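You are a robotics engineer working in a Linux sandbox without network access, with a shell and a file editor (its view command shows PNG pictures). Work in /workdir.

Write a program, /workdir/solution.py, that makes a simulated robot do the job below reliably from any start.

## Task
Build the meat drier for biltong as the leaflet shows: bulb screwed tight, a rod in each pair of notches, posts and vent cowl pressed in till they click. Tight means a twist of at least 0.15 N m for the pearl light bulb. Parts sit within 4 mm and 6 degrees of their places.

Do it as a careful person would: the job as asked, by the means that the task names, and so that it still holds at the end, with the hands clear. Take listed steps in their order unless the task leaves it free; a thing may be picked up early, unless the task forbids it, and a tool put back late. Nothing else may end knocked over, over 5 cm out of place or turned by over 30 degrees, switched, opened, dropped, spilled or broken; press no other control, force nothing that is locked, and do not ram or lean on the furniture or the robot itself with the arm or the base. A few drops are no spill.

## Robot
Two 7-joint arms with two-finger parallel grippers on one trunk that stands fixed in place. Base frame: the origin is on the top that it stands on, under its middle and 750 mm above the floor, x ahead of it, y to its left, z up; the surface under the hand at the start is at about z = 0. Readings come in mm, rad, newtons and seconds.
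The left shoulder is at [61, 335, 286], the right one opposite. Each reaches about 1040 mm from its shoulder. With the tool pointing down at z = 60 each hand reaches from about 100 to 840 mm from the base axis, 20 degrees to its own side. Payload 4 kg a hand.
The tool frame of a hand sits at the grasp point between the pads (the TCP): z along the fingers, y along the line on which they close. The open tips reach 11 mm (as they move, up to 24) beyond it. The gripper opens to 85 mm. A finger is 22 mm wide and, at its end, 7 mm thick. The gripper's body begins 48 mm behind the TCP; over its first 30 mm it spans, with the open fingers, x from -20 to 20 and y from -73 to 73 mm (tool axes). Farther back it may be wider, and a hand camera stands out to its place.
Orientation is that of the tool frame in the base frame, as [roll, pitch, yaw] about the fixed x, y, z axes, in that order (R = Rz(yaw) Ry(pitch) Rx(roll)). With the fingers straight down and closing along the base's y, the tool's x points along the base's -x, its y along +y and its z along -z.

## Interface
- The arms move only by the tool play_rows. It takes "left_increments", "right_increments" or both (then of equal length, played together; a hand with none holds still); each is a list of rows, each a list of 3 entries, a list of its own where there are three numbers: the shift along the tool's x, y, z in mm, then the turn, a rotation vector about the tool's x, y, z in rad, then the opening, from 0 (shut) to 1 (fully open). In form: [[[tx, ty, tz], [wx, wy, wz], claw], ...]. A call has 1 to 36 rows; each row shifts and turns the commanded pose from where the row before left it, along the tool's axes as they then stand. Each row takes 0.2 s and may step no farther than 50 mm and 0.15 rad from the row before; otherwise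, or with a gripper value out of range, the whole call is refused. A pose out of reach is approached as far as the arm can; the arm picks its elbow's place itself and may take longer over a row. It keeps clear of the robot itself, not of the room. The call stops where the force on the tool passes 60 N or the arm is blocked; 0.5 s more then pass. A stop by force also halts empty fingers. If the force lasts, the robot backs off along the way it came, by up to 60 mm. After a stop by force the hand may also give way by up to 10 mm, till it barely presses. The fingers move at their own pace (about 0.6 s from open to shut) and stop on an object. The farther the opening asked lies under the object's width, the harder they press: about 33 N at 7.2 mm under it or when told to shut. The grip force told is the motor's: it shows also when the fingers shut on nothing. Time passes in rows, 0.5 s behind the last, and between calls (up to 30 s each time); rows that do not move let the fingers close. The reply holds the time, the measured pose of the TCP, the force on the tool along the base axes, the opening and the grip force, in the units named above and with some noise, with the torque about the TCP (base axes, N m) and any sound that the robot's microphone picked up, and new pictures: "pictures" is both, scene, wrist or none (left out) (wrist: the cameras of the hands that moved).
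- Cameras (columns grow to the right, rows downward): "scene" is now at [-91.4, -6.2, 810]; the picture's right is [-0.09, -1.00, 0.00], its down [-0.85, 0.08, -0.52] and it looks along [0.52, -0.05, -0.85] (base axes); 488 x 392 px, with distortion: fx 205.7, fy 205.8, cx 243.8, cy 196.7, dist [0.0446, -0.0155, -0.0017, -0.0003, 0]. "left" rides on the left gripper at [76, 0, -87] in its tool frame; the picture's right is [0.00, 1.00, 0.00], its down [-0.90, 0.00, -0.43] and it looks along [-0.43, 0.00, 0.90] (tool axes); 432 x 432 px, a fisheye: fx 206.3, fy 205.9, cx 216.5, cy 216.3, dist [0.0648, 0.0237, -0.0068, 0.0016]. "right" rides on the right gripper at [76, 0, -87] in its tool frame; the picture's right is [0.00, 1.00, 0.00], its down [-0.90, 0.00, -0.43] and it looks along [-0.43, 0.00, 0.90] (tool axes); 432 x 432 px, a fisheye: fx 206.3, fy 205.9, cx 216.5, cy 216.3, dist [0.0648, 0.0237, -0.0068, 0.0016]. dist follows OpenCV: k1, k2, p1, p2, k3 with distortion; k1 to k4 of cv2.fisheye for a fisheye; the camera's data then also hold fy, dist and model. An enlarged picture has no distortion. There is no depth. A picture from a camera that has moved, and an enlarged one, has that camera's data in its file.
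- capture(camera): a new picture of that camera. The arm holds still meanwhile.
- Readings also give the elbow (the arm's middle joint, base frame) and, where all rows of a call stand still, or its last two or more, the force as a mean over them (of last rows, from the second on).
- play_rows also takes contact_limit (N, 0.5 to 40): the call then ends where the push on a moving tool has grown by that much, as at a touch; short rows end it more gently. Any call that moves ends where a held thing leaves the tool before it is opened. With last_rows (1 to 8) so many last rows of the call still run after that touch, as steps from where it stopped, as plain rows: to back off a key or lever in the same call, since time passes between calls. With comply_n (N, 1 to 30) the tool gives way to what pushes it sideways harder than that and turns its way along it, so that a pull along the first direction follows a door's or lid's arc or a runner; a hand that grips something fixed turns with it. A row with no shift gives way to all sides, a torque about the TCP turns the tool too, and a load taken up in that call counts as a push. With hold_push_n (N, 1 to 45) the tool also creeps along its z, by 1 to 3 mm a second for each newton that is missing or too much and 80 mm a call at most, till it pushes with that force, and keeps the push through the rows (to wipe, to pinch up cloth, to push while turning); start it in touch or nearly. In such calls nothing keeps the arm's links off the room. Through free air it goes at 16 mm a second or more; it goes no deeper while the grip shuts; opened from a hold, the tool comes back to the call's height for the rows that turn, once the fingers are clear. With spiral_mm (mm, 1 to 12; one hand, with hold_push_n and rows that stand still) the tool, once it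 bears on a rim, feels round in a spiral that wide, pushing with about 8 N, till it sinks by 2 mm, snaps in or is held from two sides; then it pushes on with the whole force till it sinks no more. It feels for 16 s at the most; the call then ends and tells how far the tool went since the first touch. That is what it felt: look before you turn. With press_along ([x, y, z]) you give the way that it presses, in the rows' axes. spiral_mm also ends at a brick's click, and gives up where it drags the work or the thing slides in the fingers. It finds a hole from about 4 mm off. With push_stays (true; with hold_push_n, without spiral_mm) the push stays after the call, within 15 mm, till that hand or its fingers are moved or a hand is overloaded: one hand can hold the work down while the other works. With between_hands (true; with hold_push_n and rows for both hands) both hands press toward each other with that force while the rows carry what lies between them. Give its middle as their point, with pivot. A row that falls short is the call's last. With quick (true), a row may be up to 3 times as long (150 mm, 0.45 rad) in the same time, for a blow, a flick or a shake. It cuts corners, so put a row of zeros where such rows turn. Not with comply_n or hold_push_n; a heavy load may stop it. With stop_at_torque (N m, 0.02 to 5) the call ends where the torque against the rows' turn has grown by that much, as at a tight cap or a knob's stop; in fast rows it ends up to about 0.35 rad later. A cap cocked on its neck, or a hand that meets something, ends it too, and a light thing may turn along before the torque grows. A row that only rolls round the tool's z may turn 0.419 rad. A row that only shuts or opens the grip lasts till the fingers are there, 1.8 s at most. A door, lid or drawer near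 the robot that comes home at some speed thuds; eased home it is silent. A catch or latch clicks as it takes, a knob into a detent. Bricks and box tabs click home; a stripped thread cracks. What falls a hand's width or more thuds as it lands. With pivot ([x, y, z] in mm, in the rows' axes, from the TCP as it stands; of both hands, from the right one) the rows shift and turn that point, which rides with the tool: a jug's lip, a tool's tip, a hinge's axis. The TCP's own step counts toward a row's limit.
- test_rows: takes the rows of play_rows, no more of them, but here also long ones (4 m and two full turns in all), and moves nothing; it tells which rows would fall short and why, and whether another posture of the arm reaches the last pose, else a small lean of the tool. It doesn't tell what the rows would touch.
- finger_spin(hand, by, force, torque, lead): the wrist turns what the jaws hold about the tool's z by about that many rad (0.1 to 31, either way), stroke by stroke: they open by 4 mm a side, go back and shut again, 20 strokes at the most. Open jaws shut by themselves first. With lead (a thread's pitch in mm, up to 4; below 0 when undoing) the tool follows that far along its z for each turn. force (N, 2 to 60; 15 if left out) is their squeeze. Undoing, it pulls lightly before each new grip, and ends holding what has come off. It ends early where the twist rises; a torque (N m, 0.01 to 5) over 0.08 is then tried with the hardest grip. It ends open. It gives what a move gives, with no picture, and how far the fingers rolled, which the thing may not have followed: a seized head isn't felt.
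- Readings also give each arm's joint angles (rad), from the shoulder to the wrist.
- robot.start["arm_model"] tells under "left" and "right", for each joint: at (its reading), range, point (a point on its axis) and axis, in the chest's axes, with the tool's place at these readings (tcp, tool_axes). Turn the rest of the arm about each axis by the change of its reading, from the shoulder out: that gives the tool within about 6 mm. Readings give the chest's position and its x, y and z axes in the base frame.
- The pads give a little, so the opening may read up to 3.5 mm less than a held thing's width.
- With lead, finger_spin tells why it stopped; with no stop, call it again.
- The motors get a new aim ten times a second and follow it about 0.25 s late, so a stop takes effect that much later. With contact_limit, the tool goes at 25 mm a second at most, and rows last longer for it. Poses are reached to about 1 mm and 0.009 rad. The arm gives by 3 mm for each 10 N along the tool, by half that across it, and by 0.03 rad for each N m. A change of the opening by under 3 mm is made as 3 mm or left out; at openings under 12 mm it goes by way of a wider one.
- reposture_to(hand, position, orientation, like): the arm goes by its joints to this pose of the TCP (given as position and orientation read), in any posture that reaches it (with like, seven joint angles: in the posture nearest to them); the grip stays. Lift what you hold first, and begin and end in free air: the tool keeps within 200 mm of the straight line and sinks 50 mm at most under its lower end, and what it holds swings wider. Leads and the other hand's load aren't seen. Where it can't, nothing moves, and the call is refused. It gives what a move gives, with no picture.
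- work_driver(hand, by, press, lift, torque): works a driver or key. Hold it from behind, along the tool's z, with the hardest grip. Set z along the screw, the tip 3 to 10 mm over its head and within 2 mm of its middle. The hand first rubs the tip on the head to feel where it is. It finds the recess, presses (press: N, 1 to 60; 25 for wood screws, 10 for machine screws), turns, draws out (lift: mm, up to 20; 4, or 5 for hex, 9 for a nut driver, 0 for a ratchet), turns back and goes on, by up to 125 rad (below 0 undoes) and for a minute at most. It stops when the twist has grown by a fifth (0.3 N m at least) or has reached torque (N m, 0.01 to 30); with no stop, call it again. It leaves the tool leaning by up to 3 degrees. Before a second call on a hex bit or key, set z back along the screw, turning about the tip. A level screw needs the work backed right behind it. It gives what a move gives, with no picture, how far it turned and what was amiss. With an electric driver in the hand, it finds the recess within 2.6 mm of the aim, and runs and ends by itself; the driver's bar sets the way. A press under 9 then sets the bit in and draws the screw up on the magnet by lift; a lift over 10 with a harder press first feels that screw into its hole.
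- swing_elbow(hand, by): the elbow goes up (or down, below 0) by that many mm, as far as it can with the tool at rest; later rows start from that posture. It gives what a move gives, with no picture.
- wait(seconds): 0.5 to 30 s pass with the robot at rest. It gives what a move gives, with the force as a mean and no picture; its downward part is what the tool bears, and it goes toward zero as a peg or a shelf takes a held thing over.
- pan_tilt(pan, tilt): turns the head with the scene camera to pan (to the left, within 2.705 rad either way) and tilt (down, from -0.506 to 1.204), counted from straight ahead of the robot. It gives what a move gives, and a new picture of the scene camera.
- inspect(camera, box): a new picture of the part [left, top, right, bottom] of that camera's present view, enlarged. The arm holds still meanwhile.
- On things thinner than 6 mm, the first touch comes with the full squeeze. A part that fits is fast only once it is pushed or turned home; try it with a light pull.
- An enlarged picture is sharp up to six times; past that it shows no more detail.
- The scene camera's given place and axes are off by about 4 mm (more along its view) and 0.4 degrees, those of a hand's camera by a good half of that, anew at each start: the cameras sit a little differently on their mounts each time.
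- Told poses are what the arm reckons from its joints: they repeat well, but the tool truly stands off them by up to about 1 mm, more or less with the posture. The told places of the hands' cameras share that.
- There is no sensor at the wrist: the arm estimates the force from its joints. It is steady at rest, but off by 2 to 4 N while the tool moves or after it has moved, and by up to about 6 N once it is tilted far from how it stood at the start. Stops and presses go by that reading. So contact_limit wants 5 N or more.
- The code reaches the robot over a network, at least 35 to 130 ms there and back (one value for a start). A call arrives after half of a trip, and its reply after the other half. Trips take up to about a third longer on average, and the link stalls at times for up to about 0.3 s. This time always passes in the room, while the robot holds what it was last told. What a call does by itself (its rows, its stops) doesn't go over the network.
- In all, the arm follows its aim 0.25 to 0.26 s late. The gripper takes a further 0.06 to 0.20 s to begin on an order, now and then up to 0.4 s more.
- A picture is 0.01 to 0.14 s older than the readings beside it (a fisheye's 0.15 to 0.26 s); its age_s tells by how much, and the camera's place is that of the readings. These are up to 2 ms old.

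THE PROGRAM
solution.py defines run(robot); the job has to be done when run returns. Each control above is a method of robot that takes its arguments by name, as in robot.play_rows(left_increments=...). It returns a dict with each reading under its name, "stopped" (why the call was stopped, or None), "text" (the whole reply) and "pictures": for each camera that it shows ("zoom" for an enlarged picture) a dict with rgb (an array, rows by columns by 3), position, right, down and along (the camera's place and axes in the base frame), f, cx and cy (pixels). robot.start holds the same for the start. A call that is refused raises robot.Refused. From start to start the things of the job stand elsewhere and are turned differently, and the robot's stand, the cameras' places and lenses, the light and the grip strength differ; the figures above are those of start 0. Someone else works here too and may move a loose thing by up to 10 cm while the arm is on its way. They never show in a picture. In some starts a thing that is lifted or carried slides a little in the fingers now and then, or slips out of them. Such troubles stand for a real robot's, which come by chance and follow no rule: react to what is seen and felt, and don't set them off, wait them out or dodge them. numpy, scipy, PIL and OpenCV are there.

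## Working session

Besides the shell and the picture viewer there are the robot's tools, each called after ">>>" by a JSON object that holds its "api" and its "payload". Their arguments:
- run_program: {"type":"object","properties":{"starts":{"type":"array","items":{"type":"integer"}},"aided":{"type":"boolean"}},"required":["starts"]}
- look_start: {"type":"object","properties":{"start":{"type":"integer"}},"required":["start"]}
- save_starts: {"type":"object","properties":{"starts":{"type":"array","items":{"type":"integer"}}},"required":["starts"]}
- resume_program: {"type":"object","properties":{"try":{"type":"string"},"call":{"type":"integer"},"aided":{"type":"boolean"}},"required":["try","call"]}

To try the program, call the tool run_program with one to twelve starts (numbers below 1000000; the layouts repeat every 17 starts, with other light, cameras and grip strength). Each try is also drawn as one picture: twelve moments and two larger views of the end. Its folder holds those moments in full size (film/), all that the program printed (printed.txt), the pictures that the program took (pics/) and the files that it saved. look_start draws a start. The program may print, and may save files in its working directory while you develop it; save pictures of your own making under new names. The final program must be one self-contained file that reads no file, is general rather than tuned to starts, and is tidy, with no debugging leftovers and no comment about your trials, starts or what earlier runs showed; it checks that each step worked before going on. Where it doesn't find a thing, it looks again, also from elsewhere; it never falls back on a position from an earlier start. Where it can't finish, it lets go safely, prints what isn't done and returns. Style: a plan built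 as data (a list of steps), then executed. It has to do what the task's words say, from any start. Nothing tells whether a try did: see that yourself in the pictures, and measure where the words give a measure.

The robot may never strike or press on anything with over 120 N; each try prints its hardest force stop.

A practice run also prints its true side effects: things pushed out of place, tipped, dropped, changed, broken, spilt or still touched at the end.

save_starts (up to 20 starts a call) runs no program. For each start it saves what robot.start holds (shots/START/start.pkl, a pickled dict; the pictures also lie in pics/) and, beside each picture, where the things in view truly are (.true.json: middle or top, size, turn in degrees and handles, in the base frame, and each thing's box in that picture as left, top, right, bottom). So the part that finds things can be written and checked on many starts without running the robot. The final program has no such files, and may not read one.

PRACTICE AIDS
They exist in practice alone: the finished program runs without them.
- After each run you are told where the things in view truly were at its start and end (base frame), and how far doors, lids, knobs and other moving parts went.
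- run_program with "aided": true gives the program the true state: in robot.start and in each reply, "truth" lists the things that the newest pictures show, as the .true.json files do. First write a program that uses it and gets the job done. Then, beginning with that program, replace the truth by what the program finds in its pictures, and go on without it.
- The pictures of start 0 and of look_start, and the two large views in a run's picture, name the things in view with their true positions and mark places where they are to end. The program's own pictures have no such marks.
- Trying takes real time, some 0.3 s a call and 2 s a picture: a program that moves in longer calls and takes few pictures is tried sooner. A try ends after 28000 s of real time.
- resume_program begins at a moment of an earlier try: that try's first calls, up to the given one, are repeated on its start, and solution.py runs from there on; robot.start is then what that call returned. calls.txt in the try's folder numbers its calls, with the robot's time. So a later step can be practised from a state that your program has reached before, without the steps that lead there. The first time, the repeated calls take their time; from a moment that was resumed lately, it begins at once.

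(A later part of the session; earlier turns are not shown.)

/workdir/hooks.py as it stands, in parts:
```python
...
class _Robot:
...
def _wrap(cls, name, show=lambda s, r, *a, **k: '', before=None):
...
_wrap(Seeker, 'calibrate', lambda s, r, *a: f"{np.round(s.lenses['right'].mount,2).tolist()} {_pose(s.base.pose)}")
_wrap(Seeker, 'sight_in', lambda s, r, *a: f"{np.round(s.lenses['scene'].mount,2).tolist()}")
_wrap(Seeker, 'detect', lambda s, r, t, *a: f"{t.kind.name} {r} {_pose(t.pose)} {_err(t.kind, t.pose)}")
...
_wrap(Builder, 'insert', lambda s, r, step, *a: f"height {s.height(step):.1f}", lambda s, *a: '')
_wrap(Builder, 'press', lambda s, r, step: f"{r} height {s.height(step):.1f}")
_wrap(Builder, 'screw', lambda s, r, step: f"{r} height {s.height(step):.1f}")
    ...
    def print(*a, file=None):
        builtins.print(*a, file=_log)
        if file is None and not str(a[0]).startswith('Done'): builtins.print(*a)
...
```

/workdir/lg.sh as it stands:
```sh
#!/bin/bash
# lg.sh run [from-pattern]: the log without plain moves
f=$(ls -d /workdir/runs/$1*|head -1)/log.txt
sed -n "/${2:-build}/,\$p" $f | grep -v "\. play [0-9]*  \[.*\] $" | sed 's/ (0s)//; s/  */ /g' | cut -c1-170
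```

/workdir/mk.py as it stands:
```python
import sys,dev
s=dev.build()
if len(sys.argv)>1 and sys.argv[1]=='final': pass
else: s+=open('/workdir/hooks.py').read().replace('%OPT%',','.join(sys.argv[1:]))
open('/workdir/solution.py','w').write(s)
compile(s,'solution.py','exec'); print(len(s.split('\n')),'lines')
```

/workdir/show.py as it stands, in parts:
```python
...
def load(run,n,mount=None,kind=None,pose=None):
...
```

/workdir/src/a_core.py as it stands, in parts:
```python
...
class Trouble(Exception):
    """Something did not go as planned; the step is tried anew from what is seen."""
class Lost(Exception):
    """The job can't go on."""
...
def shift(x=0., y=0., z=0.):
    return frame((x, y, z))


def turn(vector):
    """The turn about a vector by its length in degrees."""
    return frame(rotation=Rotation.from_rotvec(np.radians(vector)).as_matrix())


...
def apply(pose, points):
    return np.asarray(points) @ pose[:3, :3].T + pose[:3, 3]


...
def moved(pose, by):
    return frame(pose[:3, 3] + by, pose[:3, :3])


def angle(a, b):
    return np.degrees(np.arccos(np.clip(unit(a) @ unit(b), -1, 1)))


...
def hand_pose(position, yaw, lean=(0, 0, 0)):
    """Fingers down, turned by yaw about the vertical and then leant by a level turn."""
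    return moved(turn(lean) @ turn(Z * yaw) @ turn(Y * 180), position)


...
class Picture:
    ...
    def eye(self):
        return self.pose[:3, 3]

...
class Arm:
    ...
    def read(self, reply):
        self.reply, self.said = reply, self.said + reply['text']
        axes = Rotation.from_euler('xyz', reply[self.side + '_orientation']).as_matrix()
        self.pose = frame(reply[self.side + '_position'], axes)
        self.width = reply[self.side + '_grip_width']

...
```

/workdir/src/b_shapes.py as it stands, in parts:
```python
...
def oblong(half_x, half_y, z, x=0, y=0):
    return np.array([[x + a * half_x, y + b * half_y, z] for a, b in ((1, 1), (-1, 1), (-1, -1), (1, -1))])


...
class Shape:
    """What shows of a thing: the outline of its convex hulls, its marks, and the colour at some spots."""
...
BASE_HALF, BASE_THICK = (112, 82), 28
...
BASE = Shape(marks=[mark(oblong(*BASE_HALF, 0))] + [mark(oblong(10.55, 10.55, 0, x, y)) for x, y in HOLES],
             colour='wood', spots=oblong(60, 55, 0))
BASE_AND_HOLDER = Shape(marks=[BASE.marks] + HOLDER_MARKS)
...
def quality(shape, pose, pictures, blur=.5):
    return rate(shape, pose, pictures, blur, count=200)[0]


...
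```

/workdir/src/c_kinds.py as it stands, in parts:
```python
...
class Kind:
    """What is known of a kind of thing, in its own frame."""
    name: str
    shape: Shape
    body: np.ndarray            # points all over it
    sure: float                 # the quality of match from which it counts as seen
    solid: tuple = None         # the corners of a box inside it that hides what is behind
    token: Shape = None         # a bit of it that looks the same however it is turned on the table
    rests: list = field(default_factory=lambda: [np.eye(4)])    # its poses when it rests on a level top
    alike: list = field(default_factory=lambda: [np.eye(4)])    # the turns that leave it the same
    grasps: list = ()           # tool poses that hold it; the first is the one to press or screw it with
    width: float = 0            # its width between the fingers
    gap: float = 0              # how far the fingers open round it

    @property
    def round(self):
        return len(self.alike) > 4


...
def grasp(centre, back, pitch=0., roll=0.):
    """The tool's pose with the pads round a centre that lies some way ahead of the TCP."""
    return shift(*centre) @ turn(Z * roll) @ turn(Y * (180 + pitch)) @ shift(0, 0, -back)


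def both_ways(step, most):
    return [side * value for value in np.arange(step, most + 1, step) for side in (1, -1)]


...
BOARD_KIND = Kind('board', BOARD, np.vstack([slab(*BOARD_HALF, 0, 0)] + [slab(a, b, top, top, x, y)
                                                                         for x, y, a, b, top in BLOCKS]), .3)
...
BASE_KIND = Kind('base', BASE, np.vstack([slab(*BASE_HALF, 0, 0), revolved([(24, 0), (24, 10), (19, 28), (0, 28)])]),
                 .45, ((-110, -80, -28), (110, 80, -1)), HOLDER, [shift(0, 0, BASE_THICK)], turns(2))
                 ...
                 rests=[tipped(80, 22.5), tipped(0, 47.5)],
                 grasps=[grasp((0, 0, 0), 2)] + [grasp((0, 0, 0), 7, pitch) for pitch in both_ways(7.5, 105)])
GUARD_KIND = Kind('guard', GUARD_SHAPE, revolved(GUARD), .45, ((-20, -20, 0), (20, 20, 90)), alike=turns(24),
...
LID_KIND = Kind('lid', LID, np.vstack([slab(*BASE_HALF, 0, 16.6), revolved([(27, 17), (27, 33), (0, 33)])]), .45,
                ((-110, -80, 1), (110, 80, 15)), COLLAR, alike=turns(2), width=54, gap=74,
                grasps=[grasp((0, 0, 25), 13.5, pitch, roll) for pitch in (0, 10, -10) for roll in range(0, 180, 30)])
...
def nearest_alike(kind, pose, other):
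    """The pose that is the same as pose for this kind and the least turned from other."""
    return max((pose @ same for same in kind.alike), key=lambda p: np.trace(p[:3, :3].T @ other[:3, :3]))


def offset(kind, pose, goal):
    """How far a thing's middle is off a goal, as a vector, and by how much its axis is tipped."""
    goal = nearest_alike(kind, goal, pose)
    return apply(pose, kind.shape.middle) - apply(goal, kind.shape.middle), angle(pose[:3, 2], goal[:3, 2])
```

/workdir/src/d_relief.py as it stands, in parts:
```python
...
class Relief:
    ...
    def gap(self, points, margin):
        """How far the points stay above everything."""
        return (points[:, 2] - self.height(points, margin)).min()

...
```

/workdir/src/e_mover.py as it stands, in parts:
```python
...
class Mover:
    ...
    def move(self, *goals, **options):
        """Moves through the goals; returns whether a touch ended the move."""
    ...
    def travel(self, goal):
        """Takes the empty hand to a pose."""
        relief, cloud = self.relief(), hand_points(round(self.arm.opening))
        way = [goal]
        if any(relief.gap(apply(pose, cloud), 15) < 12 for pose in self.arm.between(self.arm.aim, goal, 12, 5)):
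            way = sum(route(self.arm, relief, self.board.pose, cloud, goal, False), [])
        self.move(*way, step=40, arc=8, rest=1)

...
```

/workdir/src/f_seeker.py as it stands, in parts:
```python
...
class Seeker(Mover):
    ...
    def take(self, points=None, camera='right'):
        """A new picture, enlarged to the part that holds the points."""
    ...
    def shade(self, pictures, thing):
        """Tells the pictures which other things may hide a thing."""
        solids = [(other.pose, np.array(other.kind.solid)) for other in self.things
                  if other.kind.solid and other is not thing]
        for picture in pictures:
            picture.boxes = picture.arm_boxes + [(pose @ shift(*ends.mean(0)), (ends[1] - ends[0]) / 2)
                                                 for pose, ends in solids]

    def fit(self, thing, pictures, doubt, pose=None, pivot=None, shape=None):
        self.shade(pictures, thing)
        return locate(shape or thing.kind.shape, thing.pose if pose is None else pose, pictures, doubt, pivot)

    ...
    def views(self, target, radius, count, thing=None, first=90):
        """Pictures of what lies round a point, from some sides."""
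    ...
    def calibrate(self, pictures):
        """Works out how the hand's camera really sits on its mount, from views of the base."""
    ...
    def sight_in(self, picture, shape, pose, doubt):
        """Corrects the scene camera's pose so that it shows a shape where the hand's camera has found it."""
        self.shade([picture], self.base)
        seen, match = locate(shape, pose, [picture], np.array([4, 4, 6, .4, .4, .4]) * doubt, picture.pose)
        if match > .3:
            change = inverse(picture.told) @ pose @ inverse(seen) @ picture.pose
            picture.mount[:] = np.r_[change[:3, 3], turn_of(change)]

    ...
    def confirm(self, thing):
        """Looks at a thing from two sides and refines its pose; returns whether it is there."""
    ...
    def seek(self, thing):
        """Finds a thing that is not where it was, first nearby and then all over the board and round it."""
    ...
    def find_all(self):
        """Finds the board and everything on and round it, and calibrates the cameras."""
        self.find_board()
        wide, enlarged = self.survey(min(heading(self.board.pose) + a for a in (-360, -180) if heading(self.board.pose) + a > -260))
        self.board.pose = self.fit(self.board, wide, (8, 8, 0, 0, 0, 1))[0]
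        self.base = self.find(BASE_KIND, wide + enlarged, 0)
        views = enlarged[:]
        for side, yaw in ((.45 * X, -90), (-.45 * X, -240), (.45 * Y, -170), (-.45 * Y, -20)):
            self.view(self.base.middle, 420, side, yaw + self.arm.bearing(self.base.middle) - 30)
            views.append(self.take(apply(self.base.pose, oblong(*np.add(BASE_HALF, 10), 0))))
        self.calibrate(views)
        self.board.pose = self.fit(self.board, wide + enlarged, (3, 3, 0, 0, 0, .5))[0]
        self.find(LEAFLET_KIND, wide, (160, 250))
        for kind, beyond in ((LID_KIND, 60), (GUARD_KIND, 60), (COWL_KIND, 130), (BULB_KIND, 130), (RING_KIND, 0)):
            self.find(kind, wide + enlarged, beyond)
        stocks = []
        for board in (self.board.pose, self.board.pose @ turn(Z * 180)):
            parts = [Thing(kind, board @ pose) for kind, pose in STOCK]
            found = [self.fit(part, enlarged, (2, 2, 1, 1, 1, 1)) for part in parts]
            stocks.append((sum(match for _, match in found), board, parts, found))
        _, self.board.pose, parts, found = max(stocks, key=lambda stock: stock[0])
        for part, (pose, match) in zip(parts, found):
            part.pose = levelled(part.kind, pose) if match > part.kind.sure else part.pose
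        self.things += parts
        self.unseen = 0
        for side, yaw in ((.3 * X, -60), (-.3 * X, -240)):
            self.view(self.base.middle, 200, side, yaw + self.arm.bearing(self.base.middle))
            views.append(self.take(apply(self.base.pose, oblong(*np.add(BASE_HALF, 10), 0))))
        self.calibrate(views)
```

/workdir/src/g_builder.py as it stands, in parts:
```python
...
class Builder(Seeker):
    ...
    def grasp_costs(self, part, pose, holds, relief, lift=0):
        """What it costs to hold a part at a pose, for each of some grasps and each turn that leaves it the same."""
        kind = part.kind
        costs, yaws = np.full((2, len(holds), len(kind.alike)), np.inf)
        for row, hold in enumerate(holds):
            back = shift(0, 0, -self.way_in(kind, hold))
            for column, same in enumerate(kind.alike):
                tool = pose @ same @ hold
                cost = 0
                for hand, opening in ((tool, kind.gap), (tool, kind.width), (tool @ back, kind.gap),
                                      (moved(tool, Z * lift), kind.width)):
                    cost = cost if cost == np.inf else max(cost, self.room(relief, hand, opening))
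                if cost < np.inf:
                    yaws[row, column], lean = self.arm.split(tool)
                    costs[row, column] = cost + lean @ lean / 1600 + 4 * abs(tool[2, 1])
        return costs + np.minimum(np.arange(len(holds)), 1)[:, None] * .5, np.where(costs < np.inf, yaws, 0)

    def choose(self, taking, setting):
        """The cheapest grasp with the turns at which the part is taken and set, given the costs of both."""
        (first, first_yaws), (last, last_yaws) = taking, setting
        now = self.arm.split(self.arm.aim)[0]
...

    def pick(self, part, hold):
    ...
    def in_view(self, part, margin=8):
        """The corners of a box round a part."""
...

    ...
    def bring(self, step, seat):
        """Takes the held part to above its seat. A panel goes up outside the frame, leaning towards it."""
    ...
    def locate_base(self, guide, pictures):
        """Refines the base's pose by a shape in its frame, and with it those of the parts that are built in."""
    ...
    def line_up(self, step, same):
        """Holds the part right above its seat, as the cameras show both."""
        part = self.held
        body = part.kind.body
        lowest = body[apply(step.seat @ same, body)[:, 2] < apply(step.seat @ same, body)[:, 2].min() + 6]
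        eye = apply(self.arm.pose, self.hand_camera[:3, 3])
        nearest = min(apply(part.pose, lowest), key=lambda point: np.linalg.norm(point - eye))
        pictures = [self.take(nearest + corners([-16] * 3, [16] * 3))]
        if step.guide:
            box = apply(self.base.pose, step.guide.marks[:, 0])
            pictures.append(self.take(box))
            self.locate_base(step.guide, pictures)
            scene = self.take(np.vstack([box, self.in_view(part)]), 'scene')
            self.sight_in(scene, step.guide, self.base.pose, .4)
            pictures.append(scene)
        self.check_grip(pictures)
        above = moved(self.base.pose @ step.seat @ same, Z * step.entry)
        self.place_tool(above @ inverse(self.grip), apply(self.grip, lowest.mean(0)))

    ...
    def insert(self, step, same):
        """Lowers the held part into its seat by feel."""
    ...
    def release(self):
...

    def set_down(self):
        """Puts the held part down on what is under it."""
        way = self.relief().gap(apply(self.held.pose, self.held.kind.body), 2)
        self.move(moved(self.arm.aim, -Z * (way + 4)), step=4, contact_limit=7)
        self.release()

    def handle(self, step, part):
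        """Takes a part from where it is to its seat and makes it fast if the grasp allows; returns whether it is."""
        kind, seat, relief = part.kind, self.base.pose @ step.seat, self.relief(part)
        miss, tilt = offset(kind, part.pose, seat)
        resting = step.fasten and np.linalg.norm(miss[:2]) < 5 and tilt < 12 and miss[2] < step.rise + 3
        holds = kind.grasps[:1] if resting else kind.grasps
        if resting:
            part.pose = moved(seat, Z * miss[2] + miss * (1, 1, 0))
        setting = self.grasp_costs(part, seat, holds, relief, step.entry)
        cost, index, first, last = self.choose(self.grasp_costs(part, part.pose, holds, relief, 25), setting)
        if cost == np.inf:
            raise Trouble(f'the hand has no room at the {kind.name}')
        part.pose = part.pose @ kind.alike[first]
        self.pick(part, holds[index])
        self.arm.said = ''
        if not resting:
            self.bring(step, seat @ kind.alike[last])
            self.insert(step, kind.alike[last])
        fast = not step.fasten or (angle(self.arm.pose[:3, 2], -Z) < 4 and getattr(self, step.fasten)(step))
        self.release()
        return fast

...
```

```bash
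cd /workdir && python3 - <<'E'
import re
def sub(f,a,b,n=1):
    s=open(f).read(); assert s.count(a)>=1,(f,a); open(f,'w').write(s.replace(a,b) if n==0 else s.replace(a,b,n))
sub('src/c_kinds.py',"""grasps=[grasp((0, 0, 0), 2)] + [grasp((0, 0, 0), 7, pitch) for pitch in both_ways(7.5, 105)])""",
"""grasps=[grasp((0, 0, 0), 2)] + [grasp((0, 0, 0), back, pitch) @ turn(Z * twist) for back in (7, 14)
                                                 for twist in (0, 25, -25) for pitch in both_ways(12, 120)])""")
sub('src/c_kinds.py',"# tool poses that hold it; the first is the one to press or screw it with","# tool poses that hold it, the best first; that one also serves to press or screw it")
sub('src/g_builder.py',"""        return costs + np.minimum(np.arange(len(holds)), 1)[:, None] * .5, np.where(costs < np.inf, yaws, 0)""",
"""        rank = np.sqrt(np.arange(len(holds)) / len(holds))
        return costs + rank[:, None], np.where(costs < np.inf, yaws, 0)""")
s=open('src/g_builder.py').read()
i=s.index('    def handle(self')
s=s[:i]+'''    def handle(self, step, part, resting):
        """Takes a part from where it is to its seat and makes it fast if the grasp allows; returns whether it is."""
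        kind, seat, relief = part.kind, self.base.pose @ step.seat, self.relief(part)
        holds = kind.grasps[:1] if resting else kind.grasps
        setting = self.grasp_costs(part, seat, holds, relief, step.entry)
        cost, index, first, last = self.choose(self.grasp_costs(part, part.pose, holds, relief, 25), setting)
        if cost == np.inf:
            raise Trouble(f'the hand has no room at the {kind.name}')
        part.pose = part.pose @ kind.alike[first]
        self.pick(part, holds[index])
        self.arm.said = ''
        if not resting:
            self.bring(step, seat @ kind.alike[last])
            self.insert(step, kind.alike[last])
        fast = not step.fasten or (angle(self.arm.pose[:3, 2], -Z) < 4 and getattr(self, step.fasten)(step))
        self.release()
        return fast

    def standing(self, step, part):
        """How far above its end place a part stands in its seat, by the last pictures; infinite if it isn't in it."""
        if np.linalg.norm(offset(part.kind, part.pose, self.base.pose @ step.seat)[0]) > 40:
            return np.inf
        free = quality(part.kind.shape, part.pose, self.pictures)
        self.locate_base(step.guide or BASE, self.pictures)
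        seat = nearest_alike(part.kind, self.base.pose @ step.seat, part.pose)
        guess = moved(seat, Z * offset(part.kind, part.pose, seat)[0])
        pose, match = self.fit(part, self.pictures, (1.5, 1.5, 2, .4, .4, .4), guess)
        miss, _ = offset(part.kind, pose, seat)
        if match < .8 * free or np.linalg.norm(miss[:2]) > 3.5:
            return np.inf
        part.pose = pose
        return miss[2]

    def build(self, step):
        """Does one step, over again where it goes wrong, until the part is seen in its seat."""
        part = next(thing for thing in self.things if thing.kind is step.kind and thing.seat is None)
        fast = not step.fasten
        for _ in range(9):
            try:
                if not self.confirm(part):
                    self.seek(part)
                height = self.standing(step, part)
                if fast and height < 3:
                    part.seat = step.seat
                    return
                fast = not step.fasten
                fast = self.handle(step, part, step.fasten and height < step.rise + 4)
            except Trouble as trouble:
                print(f'{step.words}: {trouble}')
                self.recover()
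        raise Lost(f'the {part.kind.name} could not be built in')

    def recover(self):
        """Sets down what is held and lifts the hand."""
        if self.held:
            part, self.held = self.held, None
            way = self.relief(part).gap(apply(part.pose, part.kind.body), 2)
            self.move(moved(self.arm.aim, -Z * (way + 4)), step=4, contact_limit=7)
            part.pose = self.arm.pose @ self.grip
            self.move(opening=part.kind.gap, rest=1)
        self.move(self.arm.aim @ shift(0, 0, -60), step=10, contact_limit=15)
'''
i=s.index('    def set_down(self'); j=s.index('    def handle(self')
s=s[:i]+s[j:]
s=s.replace("""            self.locate_base(step.guide, pictures)
            scene = self.take(np.vstack([box, self.in_view(part)]), 'scene')
            self.sight_in(scene, step.guide, self.base.pose, .4)
            pictures.append(scene)
""","""            if self.locate_base(step.guide, pictures):
                pictures.append(self.take(np.vstack([box, self.in_view(part)]), 'scene'))
                self.sight_in(pictures[-1], step.guide, self.base.pose, .25)
""")
open('src/g_builder.py','w').write(s)
sub('src/f_seeker.py',"""            views.append(self.take(apply(self.base.pose, oblong(*np.add(BASE_HALF, 10), 0))))
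        self.calibrate(views)
        self.board.pose""","""            views.append(self.take(apply(self.base.pose, oblong(*np.add(BASE_HALF, 10), 0))))
        self.calibrate(views)
        self.board.pose""")
s=open('src/f_seeker.py').read()
s=s.rstrip('\n')+'''
        self.travel(hand_pose((420, -420, 420), -135))
        flat = [thing for thing in self.things if thing.kind in (BOARD_KIND, BASE_KIND, LID_KIND)]
        lines = Shape(marks=[t.kind.shape.marks @ t.pose[:3, :3].T + np.outer((1, 1, 0), t.pose[:3, 3]) for t in flat])
        self.sight_in(self.take(lines.marks[:, 0], 'scene'), lines, np.eye(4), 1)
        self.sight_in(self.take(apply(self.base.pose, BASE.marks[:, 0]), 'scene'), BASE_AND_HOLDER, self.base.pose, .3)
'''
s=s.replace("""        self.shade([picture], self.base)
        seen, match""","""        self.shade([picture], self.base)
        seen, match""")
open('src/f_seeker.py','w').write(s)
sub('hooks.py',"_wrap(Builder, 'press'","_wrap(Builder, 'standing', lambda s, r, *a: None if r == np.inf else f'{r:.1f}')\n_wrap(Builder, 'press'")
sub('hooks.py',"""lambda s, r, *a: f"{np.round(s.lenses['scene'].mount,2).tolist()}")""","""lambda s, r, p, shape, pose, d: f"{np.round(s.lenses['scene'].mount,1).tolist()} q{quality(shape, pose, [p]):.2f}")""")
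E
python3 mk.py until=6
```

```text
1537 lines
```

>>> {"api": "run_program", "payload": {"starts": [2,5], "aided": true}}

```text
start 2: the program ran to its end; ended at 386 s after 190 calls; force stops 0; side effects: none; picture: runs/020_start2/film.png
truly, at the start (base frame, mm): bulb guard middle [598.0, -371.0, 59.0], turned 135.0 degrees; end panel middle [285.0, 19.0, 111.0], turned 135.0 degrees; clear side pane middle [203.0, 101.0, 111.0], turned 135.0 degrees; end panel middle [246.0, 58.0, 111.0], turned 135.0 degrees; clear side pane middle [161.0, 143.0, 111.0], turned 135.0 degrees; hanging rod middle [527.0, -52.0, 28.0], turned 135.0 degrees; hanging rod middle [557.0, -22.0, 28.0], turned 135.0 degrees; hanging rod middle [587.0, 7.0, 28.0], turned 135.0 degrees; drier lid middle [741.0, -201.0, 29.0], turned 122.0 degrees; pearl light bulb middle [541.0, -279.0, 32.0], turned -64.0 degrees; corner post middle [410.0, 156.0, 121.0], turned 135.0 degrees; corner post middle [370.0, 195.0, 121.0], turned 135.0 degrees; corner post middle [331.0, 235.0, 121.0], turned 135.0 degrees; corner post middle [291.0, 274.0, 121.0], turned 135.0 degrees; vent cowl middle [687.0, -403.0, 28.0], turned -109.0 degrees; meat drier leaflet middle [457.0, -479.0, 133.0], turned 132.0 degrees
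truly, at the end (base frame, mm): bulb guard middle [438.0, -141.0, 87.0], turned 134.0 degrees; end panel middle [285.0, 19.0, 111.0], turned 135.0 degrees; clear side pane middle [203.0, 101.0, 111.0], turned 135.0 degrees; end panel middle [246.0, 58.0, 111.0], turned 135.0 degrees; clear side pane middle [161.0, 143.0, 111.0], turned 135.0 degrees; hanging rod middle [527.0, -52.0, 28.0], turned 135.0 degrees; hanging rod middle [557.0, -22.0, 28.0], turned 135.0 degrees; hanging rod middle [587.0, 7.0, 28.0], turned 135.0 degrees; drier lid middle [741.0, -201.0, 29.0], turned 122.0 degrees; pearl light bulb middle [438.0, -141.0, 83.0], turned -49.0 degrees; corner post middle [410.0, 156.0, 121.0], turned 135.0 degrees; corner post middle [370.0, 195.0, 121.0], turned 135.0 degrees; corner post middle [331.0, 235.0, 121.0], turned 135.0 degrees; corner post middle [291.0, 274.0, 121.0], turned 135.0 degrees; vent cowl middle [687.0, -403.0, 28.0], turned -109.0 degrees; meat drier leaflet middle [457.0, -479.0, 133.0], turned 132.0 degrees
Stopped, because the guard is nowhere to be seen. Not done: set the guard over the bulb; press in post 1; press in post 2; press in post 3; press in post 4
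real 300s cpu 127s calls 190 pics 101

start 5: the program ran to its end; ended at 164 s after 87 calls; force stops 0; side effects: none; picture: runs/020_start5/film.png
truly, at the start (base frame, mm): bulb guard middle [608.0, -405.0, 59.0], turned 45.0 degrees; end panel middle [285.0, 19.0, 111.0], turned 135.0 degrees; clear side pane middle [203.0, 101.0, 111.0], turned 135.0 degrees; end panel middle [246.0, 58.0, 111.0], turned 135.0 degrees; clear side pane middle [161.0, 143.0, 111.0], turned 135.0 degrees; hanging rod middle [527.0, -52.0, 28.0], turned 135.0 degrees; hanging rod middle [557.0, -22.0, 28.0], turned 135.0 degrees; hanging rod middle [587.0, 7.0, 28.0], turned 135.0 degrees; drier lid middle [732.0, -272.0, 29.0], turned 135.0 degrees; pearl light bulb middle [569.0, -352.0, 31.0], turned -94.0 degrees; corner post middle [410.0, 156.0, 121.0], turned 135.0 degrees; corner post middle [370.0, 195.0, 121.0], turned 135.0 degrees; corner post middle [331.0, 235.0, 121.0], turned 135.0 degrees; corner post middle [291.0, 274.0, 121.0], turned 135.0 degrees; vent cowl middle [740.0, -483.0, 22.0], turned -52.0 degrees; rubber stamp middle [163.0, -870.0, 109.0], turned 45.0 degrees
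truly, at the end (base frame, mm): bulb guard middle [608.0, -405.0, 59.0], turned 45.0 degrees; end panel middle [285.0, 19.0, 111.0], turned 135.0 degrees; clear side pane middle [203.0, 101.0, 111.0], turned 135.0 degrees; end panel middle [246.0, 58.0, 111.0], turned 135.0 degrees; clear side pane middle [161.0, 143.0, 111.0], turned 135.0 degrees; hanging rod middle [527.0, -52.0, 28.0], turned 135.0 degrees; hanging rod middle [557.0, -22.0, 28.0], turned 135.0 degrees; hanging rod middle [587.0, 7.0, 28.0], turned 135.0 degrees; drier lid middle [732.0, -272.0, 29.0], turned 135.0 degrees; pearl light bulb middle [569.0, -352.0, 31.0], turned -94.0 degrees; corner post middle [410.0, 156.0, 121.0], turned 135.0 degrees; corner post middle [370.0, 195.0, 121.0], turned 135.0 degrees; corner post middle [331.0, 235.0, 121.0], turned 135.0 degrees; corner post middle [291.0, 274.0, 121.0], turned 135.0 degrees; vent cowl middle [740.0, -483.0, 22.0], turned -52.0 degrees; meat drier leaflet middle [436.0, -474.0, 133.0], turned 140.0 degrees
screw in the bulb: the hand has no room at the bulb
screw in the bulb: the hand has no room at the bulb
screw in the bulb: the hand has no room at the bulb
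screw in the bulb: the hand has no room at the bulb
screw in the bulb: the hand has no room at the bulb
screw in the bulb: the hand has no room at the bulb
screw in the bulb: the hand has no room at the bulb
screw in the bulb: the hand has no room at the bulb
screw in the bulb: the hand has no room at the bulb
Stopped, because the bulb could not be built in. Not done: screw in the bulb; set the guard over the bulb; press in post 1; press in post 2; press in post 3; press in post 4
real 117s cpu 49s calls 87 pics 43
```

```bash
cd /workdir; ./lg.sh 020_start2 sight_in | head -120
```

```text
 41 92.6 < sight_in [0.5, -3.7, 4.8, -0.7, -0.0, 0.3] q0.83
 42 92.6 < sight_in [0.2, -1.6, 8.0, -0.6, 0.0, 0.2] q0.91
 42 92.6 > build ==================== 0 screw in the bulb real 76s
 46 97.7 < fit #46 BULB q0.65 [-155.8 88.8 35.4] z[0.96, -0.12, 0.24] h-19.4 ERR[2.1 0. 0.3] tilt76
 46 97.7 < choose [3.7, 66.0, 0.0, 0.0]
 46 97.7 > pick 
 49 105.3 < fit #47 BULB q0.65 [-155.9 88.2 34.7] z[0.97, -0.12, 0.22] h-2.8 ERR[ 2. -0.6 0. ] tilt76
 52 109.8 . play 7 {'contact_limit': 10} [-146.9 87.3 44.7] w60.1 F [1, 0, 0] 
 53 111.4 > bring 
 56 112.9 < fit #48 BULB q0.59 [-155.9 87.9 92.7] z[0.97, -0.11, 0.21] h-10.3 ERR[ 1.3 -0.4 0.1] tilt76
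 56 112.9 < fit #49 BULB q0.49 [-159.8 88.7 85. ] z[0.97, -0.08, 0.25] h15.3 ERR[-2.6 0. -8.1] tilt76
 56 112.9 < fit #50 BULB q0.44 [-165.5 88.7 72.5] z[0.97, -0.1, 0.23] h-14.7 ERR[ -8.3 0.3 -20.4] tilt76
 56 112.9 < check_grip grip [ 0.5 -0.8 13.6] [ 1.3 36.2 1.4]
 59 118.3 < fit #51 BULB q0.56 [-48.8 63.6 127.3] z[-0.01, 0.01, 1.0] h-3.1 ERR[0.5 0.7 0.8] tilt1
 59 118.3 < fit #52 BULB q0.55 [-48.7 63.6 127.3] z[-0.01, 0.01, 1.0] h1.5 ERR[0.5 0.7 0.8] tilt1
 59 118.3 < fit #53 BULB q0.55 [-48.7 63.6 127.3] z[-0.01, 0.01, 1.0] h2.9 ERR[0.5 0.7 0.8] tilt1
 59 118.3 < check_grip grip [ 0.9 -0.6 13.6] [ 1.3 35.2 2.6]
 60 120.7 > insert 
 62 120.7 < fit #54 BASE q0.67 [-0.2 66.1 40.1] z[-0.0, -0.0, 1.0] h0.1 ERR[-0.6 0.4 14.1] tilt0
 63 120.7 < sight_in [0.8, -0.7, 8.6, -0.6, 0.0, 0.1] q0.86
 65 120.7 < fit #55 BULB q0.58 [ -1. 64.3 120. ] z[-0.0, 0.01, 1.0] h-0.0 ERR[ 0. -0. 0.5] tilt1
 65 120.7 < fit #56 BULB q0.58 [ -1.1 64.3 120. ] z[-0.01, 0.01, 1.0] h-6.6 ERR[ 0. -0. 0.5] tilt1
 65 120.7 < fit #57 BULB q0.28 [ 23.1 64.1 100.3] z[-0.68, 0.01, 0.73] h-8.9 ERR[ 32.6 -0.3 -15.9] tilt1
 65 120.7 < check_grip grip [ 1. -0.5 13.2] [ 0.3 35.7 -0.3] (1s)
 69 127.8 . play 9 {'contact_limit': 7} [ -6.7 66.3 115.1] w44.0 F [2, 1, 1] stopped in row 9 (right hand): the force on the tool changed by as much as was asked; the com
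 69 127.8 < insert height 8.2 (1s)
 69 127.8 > release 
 75 134.7 < fit #58 BULB q0.70 [ 0.5 65.6 104.3] z[0.02, 0.01, 1.0] h3.6 ERR[-0.1 -0.1 1.8] tilt0
 75 134.7 < fit #59 BASE q0.88 [ 0.3 65.8 40. ] z[-0.0, -0.0, 1.0] h0.1 ERR[-0.1 0.2 14. ] tilt0
 75 134.7 < fit #60 BULB q0.71 [ 0.5 65.6 104.2] z[-0.01, -0.01, 1.0] h-0.2 ERR[0.2 0. 1.7] tilt0
 75 134.7 < standing 8.7
 75 134.7 < choose [0.0, 0.0, 0.0, 0.0]
 75 134.7 > pick 
 78 137.6 < fit #61 BULB q0.73 [ 1. 65.5 103. ] z[0.01, -0.0, 1.0] h-0.1 ERR[ 0.4 -0.1 0.5] tilt0
 80 141.6 . play 9 {'contact_limit': 10} [ 1.3 64.8 105.2] w59.6 F [0, 0, 2] 
 82 211.6 . fing 0 {'by': 20, 'force': 15, 'torque': 0.25, 'lead': 3.6} [ 0.4 66. 101. ] w64.4 F [0, 0, 1] the twist at the wrist rose to the torque asked for fingers rol
 82 211.6 < screw True height 2.4
 82 211.6 > release 
 88 217.8 < fit #62 BULB q0.69 [ 0.1 65.7 96.5] z[-0.07, -0.09, 0.99] h-0.4 ERR[0.6 1.2 1. ] tilt0
 88 217.8 < fit #63 BASE q0.86 [-0. 66. 39.7] z[-0.0, -0.0, 1.0] h-0.5 ERR[-0.4 0.4 13.7] tilt0
 88 217.8 < fit #64 BULB q0.68 [ 0.1 65.7 96.5] z[-0.01, 0.0, 1.0] h-120.8 ERR[-0.2 0. 1. ] tilt0
 88 217.8 < standing 1.3
 88 217.8 < build DONE screw in the bulb miss [0.1 0.4 1.3] tilt 0.5 (5s)
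Done: screw in the bulb
 88 217.8 > build ==================== 1 set the guard over the bulb real 139s
 92 222.2 < fit #65 GUARD_SHAPE q0.55 [-273.8 115.9 11.3] z[-0.01, -0.01, 1.0] h-123.9 ERR[ 1.2 0.4 -0.7] tilt0
 92 222.2 < choose [1.1, 0.0, 10.0, 2.0]
 92 222.2 > pick 
 95 227.9 < fit #66 GUARD_SHAPE q0.48 [-274.4 115. 11.6] z[0.0, -0.0, 1.0] h26.1 ERR[ 1. -0.1 -0.4] tilt0
 97 231.6 . play 8 {'contact_limit': 10} [-274. 114.8 89.5] w76.4 F [0, 1, 2] 
 98 232.8 > bring 
 101 233.9 < fit #67 GUARD_SHAPE q0.57 [-274.6 114.8 24.8] z[0.0, -0.01, 1.0] h26.6 ERR[ 0.3 -0.1 -0.2] tilt0
 101 233.9 < fit #68 GUARD_SHAPE q0.54 [-273. 116.3 26. ] z[-0.04, -0.05, 1.0] h25.9 ERR[-0.4 -0.3 0.9] tilt0
 101 233.9 < fit #69 GUARD_SHAPE q0.57 [-274.5 114.6 24.8] z[0.0, -0.01, 1.0] h26.1 ERR[ 0.3 -0.1 -0.2] tilt0
 101 233.9 < check_grip grip [ 0.2 0.3 77.6] [-0.5 0. -0.4]
 104 237.9 < fit #70 GUARD_SHAPE q0.62 [-156. 63.8 52.6] z[0.01, -0.01, 1.0] h29.7 ERR[ 0.1 -0.1 -0.4] tilt0
 104 237.9 < fit #71 GUARD_SHAPE q0.56 [-155.1 65.1 54.1] z[-0.04, -0.04, 1.0] h29.8 ERR[-1.1 -0.5 1. ] tilt0
 104 237.9 < fit #72 GUARD_SHAPE q0.62 [-156. 63.9 52.6] z[0.01, -0.01, 1.0] h30.3 ERR[ 0.1 -0. -0.4] tilt0
 104 237.9 < check_grip grip [ 0.3 -0. 77.7] [-0.4 0.1 -0.3]
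 107 241.0 < fit #73 GUARD_SHAPE q0.67 [-65.6 64.5 132.1] z[0.01, -0.01, 1.0] h29.9 ERR[ 0.7 -0. 0.1] tilt0
 107 241.0 < fit #74 GUARD_SHAPE q0.67 [-65.6 64.5 132.2] z[0.01, -0.01, 1.0] h29.7 ERR[ 0.7 -0. 0.2] tilt0
 107 241.0 < fit #75 GUARD_SHAPE q0.57 [-65.4 64.5 134.1] z[-0.04, -0.03, 1.0] h29.9 ERR[-1.1 -1.1 2.1] tilt0
 107 241.0 < check_grip grip [-0.1 0. 77.9] [-0.3 0.1 -0.5]
 108 243.4 > insert 
 110 243.4 < fit #76 BASE q0.87 [ 0.5 65.7 40.1] z[-0.0, -0.0, 1.0] h-0.5 ERR[ 0.1 0.1 14.1] tilt0
 111 243.4 < sight_in [1.2, 0.4, 8.2, -0.5, -0.1, 0.2] q0.85
 113 243.4 < fit #77 GUARD_SHAPE q0.65 [ -0.4 66.7 124.5] z[0.0, -0.01, 1.0] h29.9 ERR[ 0.7 0.7 -0.5] tilt0
 113 243.4 < fit #78 GUARD_SHAPE q0.65 [ -0.4 66.7 124.5] z[0.0, -0.01, 1.0] h30.6 ERR[ 0.7 0.7 -0.5] tilt0
 113 243.4 < fit #79 GUARD_SHAPE q0.65 [ -0.4 66.7 124.5] z[0.0, -0.01, 1.0] h29.7 ERR[ 0.7 0.7 -0.5] tilt0
 113 243.4 < check_grip grip [ 0.2 -0. 77.4] [-0.3 -0.1 -0.5] (1s)
 116 249.5 . play 9 {'contact_limit': 7} [ 0.4 65.9 176.1] w56.4 F [0, 0, 0] 
 117 252.0 . play 6 {'contact_limit': 15} [ 0.4 66. 129.7] w56.4 F [0, 0, 2] 
 118 254.2 . play 6 {'contact_limit': 9} [ 0.9 66. 117.7] w56.4 F [0, -1, 2] stopped in row 6 (right hand): the force on the tool changed by as much as was asked; the com
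 118 254.2 < insert height 0.2 (1s)
 118 254.2 > release 
 124 260.5 < fit #80 GUARD_SHAPE q0.68 [ 0.8 65.4 39.8] z[-0.0, -0.0, 1.0] h32.8 ERR[ 0.3 -0.4 -0.2] tilt0
 124 260.5 > seek guard
 130 267.8 < fit #81 GUARD_SHAPE q0.30 [-11.2 68.2 52. ] z[0.08, -0.02, 1.0] h-127.3 ERR[-7.8 1.8 11.8] tilt0
 130 267.8 < fit #82 GUARD_SHAPE q0.14 [-130.6 87.2 12.8] z[-0.11, 0.09, 0.99] h-132.1 ERR[-136. 26. -27.6] tilt0
 130 267.8 < fit #83 GUARD_SHAPE q0.12 [-103.5 142.1 27.1] z[-0.14, 0.07, 0.99] h-132.8 ERR[-110.3 79.9 -13.4] tilt0
 130 267.8 < fit #84 GUARD_SHAPE q0.10 [-54.5 -30.1 20.2] z[-0.03, -0.12, 0.99] h-133.6 ERR[ -56.4 -101.4 -20.2] tilt0
 130 267.8 < fit #85 GUARD_SHAPE q0.18 [-83.8 197. -1.9] z[0.21, 0.14, 0.97] h-117.8 ERR[-74.4 137.8 -43.4] tilt0
 130 267.8 < fit #86 GUARD_SHAPE q0.38 [-70.2 186.9 20.4] z[0.06, 1.0, 0.03] h-191.3 ERR[-67.7 168.1 -65.1] tilt0
 130 267.8 < fit #87 GUARD_SHAPE q0.32 [-121.7 142.5 22.2] z[-0.99, -0.01, 0.13] h-154.5 ERR[-168.7 76.6 -58.9] tilt0
 130 267.8 < fit #88 GUARD_SHAPE q0.24 [-47.4 211.7 11.5] z[-0.98, 0.14, 0.12] h-209.5 ERR[-94.1 152.6 -70. ] tilt0
 130 267.8 < fit #89 GUARD_SHAPE q0.19 [ -4.5 241.8 29. ] z[-0.12, -0.99, -0.1] h-213.7 ERR[-10.3 129.7 -62.9] tilt0
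 130 267.8 < fit #90 GUARD_SHAPE q0.28 [ 45.2 143. 46.8] z[0.85, 0.0, -0.53] h-179.6 ERR[ 84.6 77.4 -65.2] tilt0
 130 267.8 < detect guard False [ 0.8 65.4 40.3] z[0.0, 0.0, 1.0] h29.4 ERR[ 0.4 -0.2 0.3] tilt0 (3s)
 138 280.5 < fit #91 GUARD_SHAPE q0.61 [-352.9 81.5 5.7] z[0.01, -0.16, 0.99] h-148.8 ERR[-352.7 8.5 -34.9] tilt0
 138 280.5 < fit #92 GUARD_SHAPE q0.27 [-208.5 220.6 -1.1] z[0.06, -0.1, 0.99] h-144.7 ERR[-205.9 150.4 -41.4] tilt0
 138 280.5 < fit #93 GUARD_SHAPE q0.34 [245. 26.4 4.2] z[0.0, -0.04, 1.0] h-127.3 ERR[244.7 -41.2 -35.8] tilt0
 138 280.5 < fit #94 GUARD_SHAPE q0.24 [-183.7 131.7 16. ] z[0.08, 0.11, 0.99] h-133.1 ERR[-180.2 71.4 -24.5] tilt0
 138 280.5 < fit #95 GUARD_SHAPE q0.53 [27.9 69.1 46.4] z[-0.34, -0.06, 0.94] h-117.1 ERR[11.7 0.8 3.6] tilt0
 138 280.5 < detect guard True [-352.9 81.5 5.7] z[0.01, -0.16, 0.99] h-85.2 ERR[-352.7 8.5 -34.9] tilt0 (1s)
 142 287.2 < fit #96 GUARD_SHAPE q0.15 [-361.8 72.8 14. ] z[0.28, -0.08, 0.96] h-86.0 ERR[-349.1 3.1 -28. ] tilt0
 151 298.0 . play 9 [-81.9 -28.8 394.9] w76.9 F [1, -2, 1] right hand out of reach, approached as far as the arm can: row 8 (row 8: joint 1 at its end (1 is at the should
 155 299.8 . play 7 [-70.4 -28.5 394. ] w76.9 F [1, 1, 3] right hand out of reach, approached as far as the arm can: row 1 (row 1: joint 1, 6 at its end (1 is at the shou
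 159 301.8 . play 11 [ 52.5 -12.4 393.1] w76.9 F [1, -1, 1] right hand out of reach, approached as far as the arm can: row 4 (row 4: joint 1 at its end (1 is at the shoul
 162 301.8 < fit #97 GUARD_SHAPE q0.73 [-3.5 79.4 38.3] z[0.05, -0.16, 0.99] h-120.2 ERR[-1.6 6.3 -2.4] tilt0
 162 301.8 < fit #98 GUARD_SHAPE q0.35 [ 275.8 -134.7 17.1] z[-0.14, 0.03, 0.99] h-151.6 ERR[ 268.9 -198.7 -23.4] tilt0
 162 301.8 < fit #99 GUARD_SHAPE q0.37 [ 337.5 -133.9 9.2] z[0.0, -0.13, 0.99] h-131.1 ERR[ 337.3 -205.8 -31.2] tilt0
 162 301.8 < fit #100 GUARD_SHAPE q0.25 [-179.4 129.3 23. ] z[0.24, -0.22, 0.95] h-140.5 ERR[-168.4 53.5 -19.6] tilt0
 162 301.8 < fit #101 GUARD_SHAPE q0.20 [ 534.2 -215.3 4.4] z[0.13, 0.14, 0.98] h-150.8 ERR[ 540.1 -274.2 -36.5] tilt0
 162 301.8 < fit #102 GUARD_SHAPE q0.25 [ 463.9 -174.8 5.1] z[-0.97, 0.08, 0.21] h-161.5 ERR[ 417.7 -236.8 -71.9] tilt0
 162 301.8 < fit #103 GUARD_SHAPE q0.47 [ 310. -129.8 57.5] z[0.86, -0.27, 0.44] h-279.3 ERR[ 349.8 -207.9 -8.6] tilt0
 162 301.8 < fit #104 GUARD_SHAPE q0.38 [-176. -133.2 39.3] z[0.23, 0.96, -0.15] h-58.8 ERR[-165.4 -153.7 -54.8] tilt0
 162 301.8 < fit #105 GUARD_SHAPE q0.47 [-137. 216.6 36.6] z[1.0, 0.01, -0.08] h-220.6 ERR[-90.5 151.3 -54.2] tilt0
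 162 301.8 < fit #106 GUARD_SHAPE q0.58 [-173.2 208. 57.3] z[0.99, 0.03, -0.15] h-220.3 ERR[-127.2 143.8 -36.7] tilt0
 162 301.8 < detect guard True [-173.2 208. 57.3] z[0.99, 0.03, -0.15] h-178.3 ERR[-127.2 143.8 -36.7] tilt0 (36s)
 166 337.7 < fit #107 GUARD_SHAPE q0.33 [-175.4 210.8 44.4] z[1.0, -0.02, -0.08] h-131.7 ERR[-129. 144.1 -46.5] tilt0
 175 345.9 . play 9 [-87. -29.3 395. ] w76.4 F [0, -1, 0] right hand out of reach, approached as far as the arm can: row 8 (row 8: joint 1 at its end (1 is at the shoulde
 179 347.3 . play 7 [-80.3 -30.1 395.4] w76.9 F [1, 0, 1] right hand out of reach, approached as far as the arm can: row 1 (row 1: joint 1 at its end (1 is at the shoulde
 183 349.4 . play 11 [ 56.9 -12.2 394.4] w76.9 F [0, 0, 2] right hand out of reach, approached as far as the arm can: row 4 (row 4: joint 1 at its end (1 is at the should
 186 349.4 < fit #108 GUARD_SHAPE q0.75 [-0.2 67.7 39.4] z[0.02, -0.03, 1.0] h-125.6 ERR[ 0.2 0.7 -0.6] tilt0
 186 349.4 < fit #109 GUARD_SHAPE q0.17 [ 290.3 -127.4 30.4] z[0.17, 0.17, 0.97] h-175.0 ERR[ 297.7 -185.2 -10.9] tilt0
 186 349.4 < fit #110 GUARD_SHAPE q0.33 [ 340.6 -127.8 12.9] z[-0.26, -0.07, 0.96] h-138.4 ERR[ 327.8 -196.8 -28.9] tilt0
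 186 349.4 < fit #111 GUARD_SHAPE q0.36 [327.6 106.3 9.2] z[-0.03, 0.01, 1.0] h-146.2 ERR[325.7 41.3 -30.8] tilt0
 186 349.4 < fit #112 GUARD_SHAPE q0.26 [-181. 129.6 13. ] z[0.08, -0.19, 0.98] h-143.5 ERR[-177.9 55. -28. ] tilt0
 186 349.4 < fit #113 GUARD_SHAPE q0.37 [ 464.1 -174.8 58.5] z[-0.88, 0.4, -0.26] h21.8 ERR[ 422.4 -221.6 -40.8] tilt0
 186 349.4 < fit #114 GUARD_SHAPE q0.34 [-176.1 -133.2 41.4] z[0.24, 0.95, -0.19] h-146.9 ERR[-165.4 -154. -54.6] tilt0
```

```bash
cd /workdir && ./lg.sh 020_start5 calib | head -24; python3 - <<'E'
import pickle,numpy as np
np.set_printoptions(precision=2,suppress=True,linewidth=200)
s=pickle.load(open('shots/2/start.pkl','rb'))
print(np.array(s['arm_model']['right']['range']), np.array(s['arm_model']['right']['point']), np.array(s['arm_model']['right']['axis']), s['arm_model']['right']['at'])
E
sed -n '145,153p' runs/020_start2/calls.txt | cut -c1-250; python3 show.py 020_start5 46
```

```text
 35 51.1 < calibrate [-1.13, 3.41, 3.18, 0.02, -0.07, 0.16] [ 0.9 65.1 40. ] z[-0.0, 0.0, 1.0] h-180.0
 35 51.1 < fit #3 BOARD q0.62 [ 0.8 -0.6 12. ] z[0.0, -0.0, 1.0] h-0.0 
 35 51.1 < fit #4 LEAFLET q0.80 [-230.5 279.8 1.4] z[-0.0, 0.0, 1.0] h5.0 
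 35 51.1 < fit #5 LEAFLET q0.31 [-120.1 290.6 -0.3] z[-0.0, 0.0, 1.0] h5.2 
 35 51.1 < fit #6 LEAFLET q0.55 [-268.4 276.9 0.7] z[0.0, 0.0, 1.0] h5.0 
 35 51.1 < fit #7 LEAFLET q0.26 [-385.2 -97. 4.1] z[0.0, -0.0, 1.0] h0.1 
 35 51.1 < fit #8 LEAFLET q0.21 [-236.5 -95. 8.4] z[0.0, -0.0, 1.0] h-0.3 
 35 51.1 < detect leaflet True [-230.5 279.8 1.4] z[-0.0, 0.0, 1.0] h5.0 (17s)
 35 51.1 < fit #9 LID q0.90 [-299.2 -50. 13.8] z[0.01, -0.0, 1.0] h-0.1 ERR[ 1. -0.4 1.3] tilt0
 35 51.1 < detect lid True [-299.2 -50. 13.8] z[0.01, -0.0, 1.0] h-0.1 ERR[ 1. -0.4 1.3] tilt0 (2s)
 35 51.1 < fit #10 GUARD_SHAPE q0.75 [-305.2 131.9 11.8] z[-0.0, 0.0, 1.0] h-133.5 ERR[ 1.1 -0.1 -0.2] tilt0
 35 51.1 < fit #11 GUARD_SHAPE q0.26 [-242. 116.5 12.9] z[0.07, -0.09, 0.99] h-133.0 ERR[ 67.7 -19.9 0.6] tilt0
 35 51.1 < fit #12 GUARD_SHAPE q0.30 [-283.7 -25.2 -17.4] z[-0.04, -0.22, 0.97] h-129.5 ERR[ 20.7 -167.8 -30.6] tilt0
 35 51.1 < fit #13 GUARD_SHAPE q0.24 [-314.9 61.8 5.5] z[0.1, 0.03, 0.99] h-126.6 ERR[ -3.6 -68.7 -6.7] tilt0
 35 51.1 < fit #14 GUARD_SHAPE q0.25 [-398.4 215.6 6.1] z[0.0, 0.05, 1.0] h-146.1 ERR[-91.9 86. -5.9] tilt0
 35 51.1 < detect guard True [-305.2 131.9 11.8] z[-0.0, 0.0, 1.0] h-133.5 ERR[ 1.1 -0.1 -0.2] tilt0 (2s)
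 35 51.1 < fit #15 COWL q0.68 [-451.1 93.2 6.2] z[-0.08, -0.02, 1.0] h-134.1 ERR[ 2.5 -1. -0.3] tilt27
 35 51.1 < fit #16 COWL q0.15 [-257. 238.8 19.7] z[0.17, -0.12, 0.98] h-136.6 ERR[200.7 143. 12.8] tilt27
 35 51.1 < fit #17 COWL q0.25 [-387.2 197.2 28.7] z[-0.22, 0.6, 0.77] h-135.7 ERR[ 64.4 112.6 18.6] tilt27
 35 51.1 < fit #18 COWL q0.12 [370.8 257.5 59.5] z[0.18, 0.06, 0.98] h-112.5 ERR[828.4 164.5 52.7] tilt27
 35 51.1 < fit #19 COWL q0.14 [-379.4 -109.8 15.1] z[-0.51, 0.4, 0.76] h-120.4 ERR[ 67.7 -197.5 4.9] tilt27
 35 51.1 < detect cowl True [-451.1 93.2 6.2] z[-0.08, -0.02, 1.0] h-134.1 ERR[ 2.5 -1. -0.3] tilt27 (2s)
 35 51.1 < fit #20 BULB q0.75 [-249.3 112.3 35. ] z[-0.62, -0.73, 0.27] h-147.1 ERR[-0.1 -0.7 0.6] tilt77
 35 51.1 < fit #21 BULB q0.35 [-31.7 238.6 24.5] z[-0.01, -0.98, 0.21] h-133.7 ERR[209.9 128.6 -9.1] tilt77
[[-3.05  3.05]
 [-2.2   2.2 ]
 [-3.05  3.05]
 [ 0.03  2.53]
 [-3.05  3.05]
 [-2.04  2.04]
 [-3.05  3.05]] [[  60.  -330.  -128.3]
 [  64.9 -327.8    0. ]
 [ 114.1 -422.7  181.4]
 [ 153.1 -516.5  365.7]
 [ 290.3 -360.3  382.5]
 [ 362.  -282.7  389.6]
 [ 361.9 -283.   222.1]] [[ 0.    0.    1.  ]
 [-0.91 -0.41  0.  ]
 [-0.21  0.46 -0.86]
 [-0.67  0.58  0.47]
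 [-0.68 -0.73 -0.07]
 [-0.73  0.68 -0.  ]
 [-0.    0.    1.  ]] [1.98898, -0.53163, 1.18508, 1.71322, 0.49166, 1.63869, 2.31919]
145 293.0 s inspect
146 293.1 s inspect
147 295.1 s play_rows
148 295.3 s capture
149 295.4 s inspect
150 295.5 s inspect
151 298.0 s play_rows
152 298.1 s capture
153 298.3 s inspect
```

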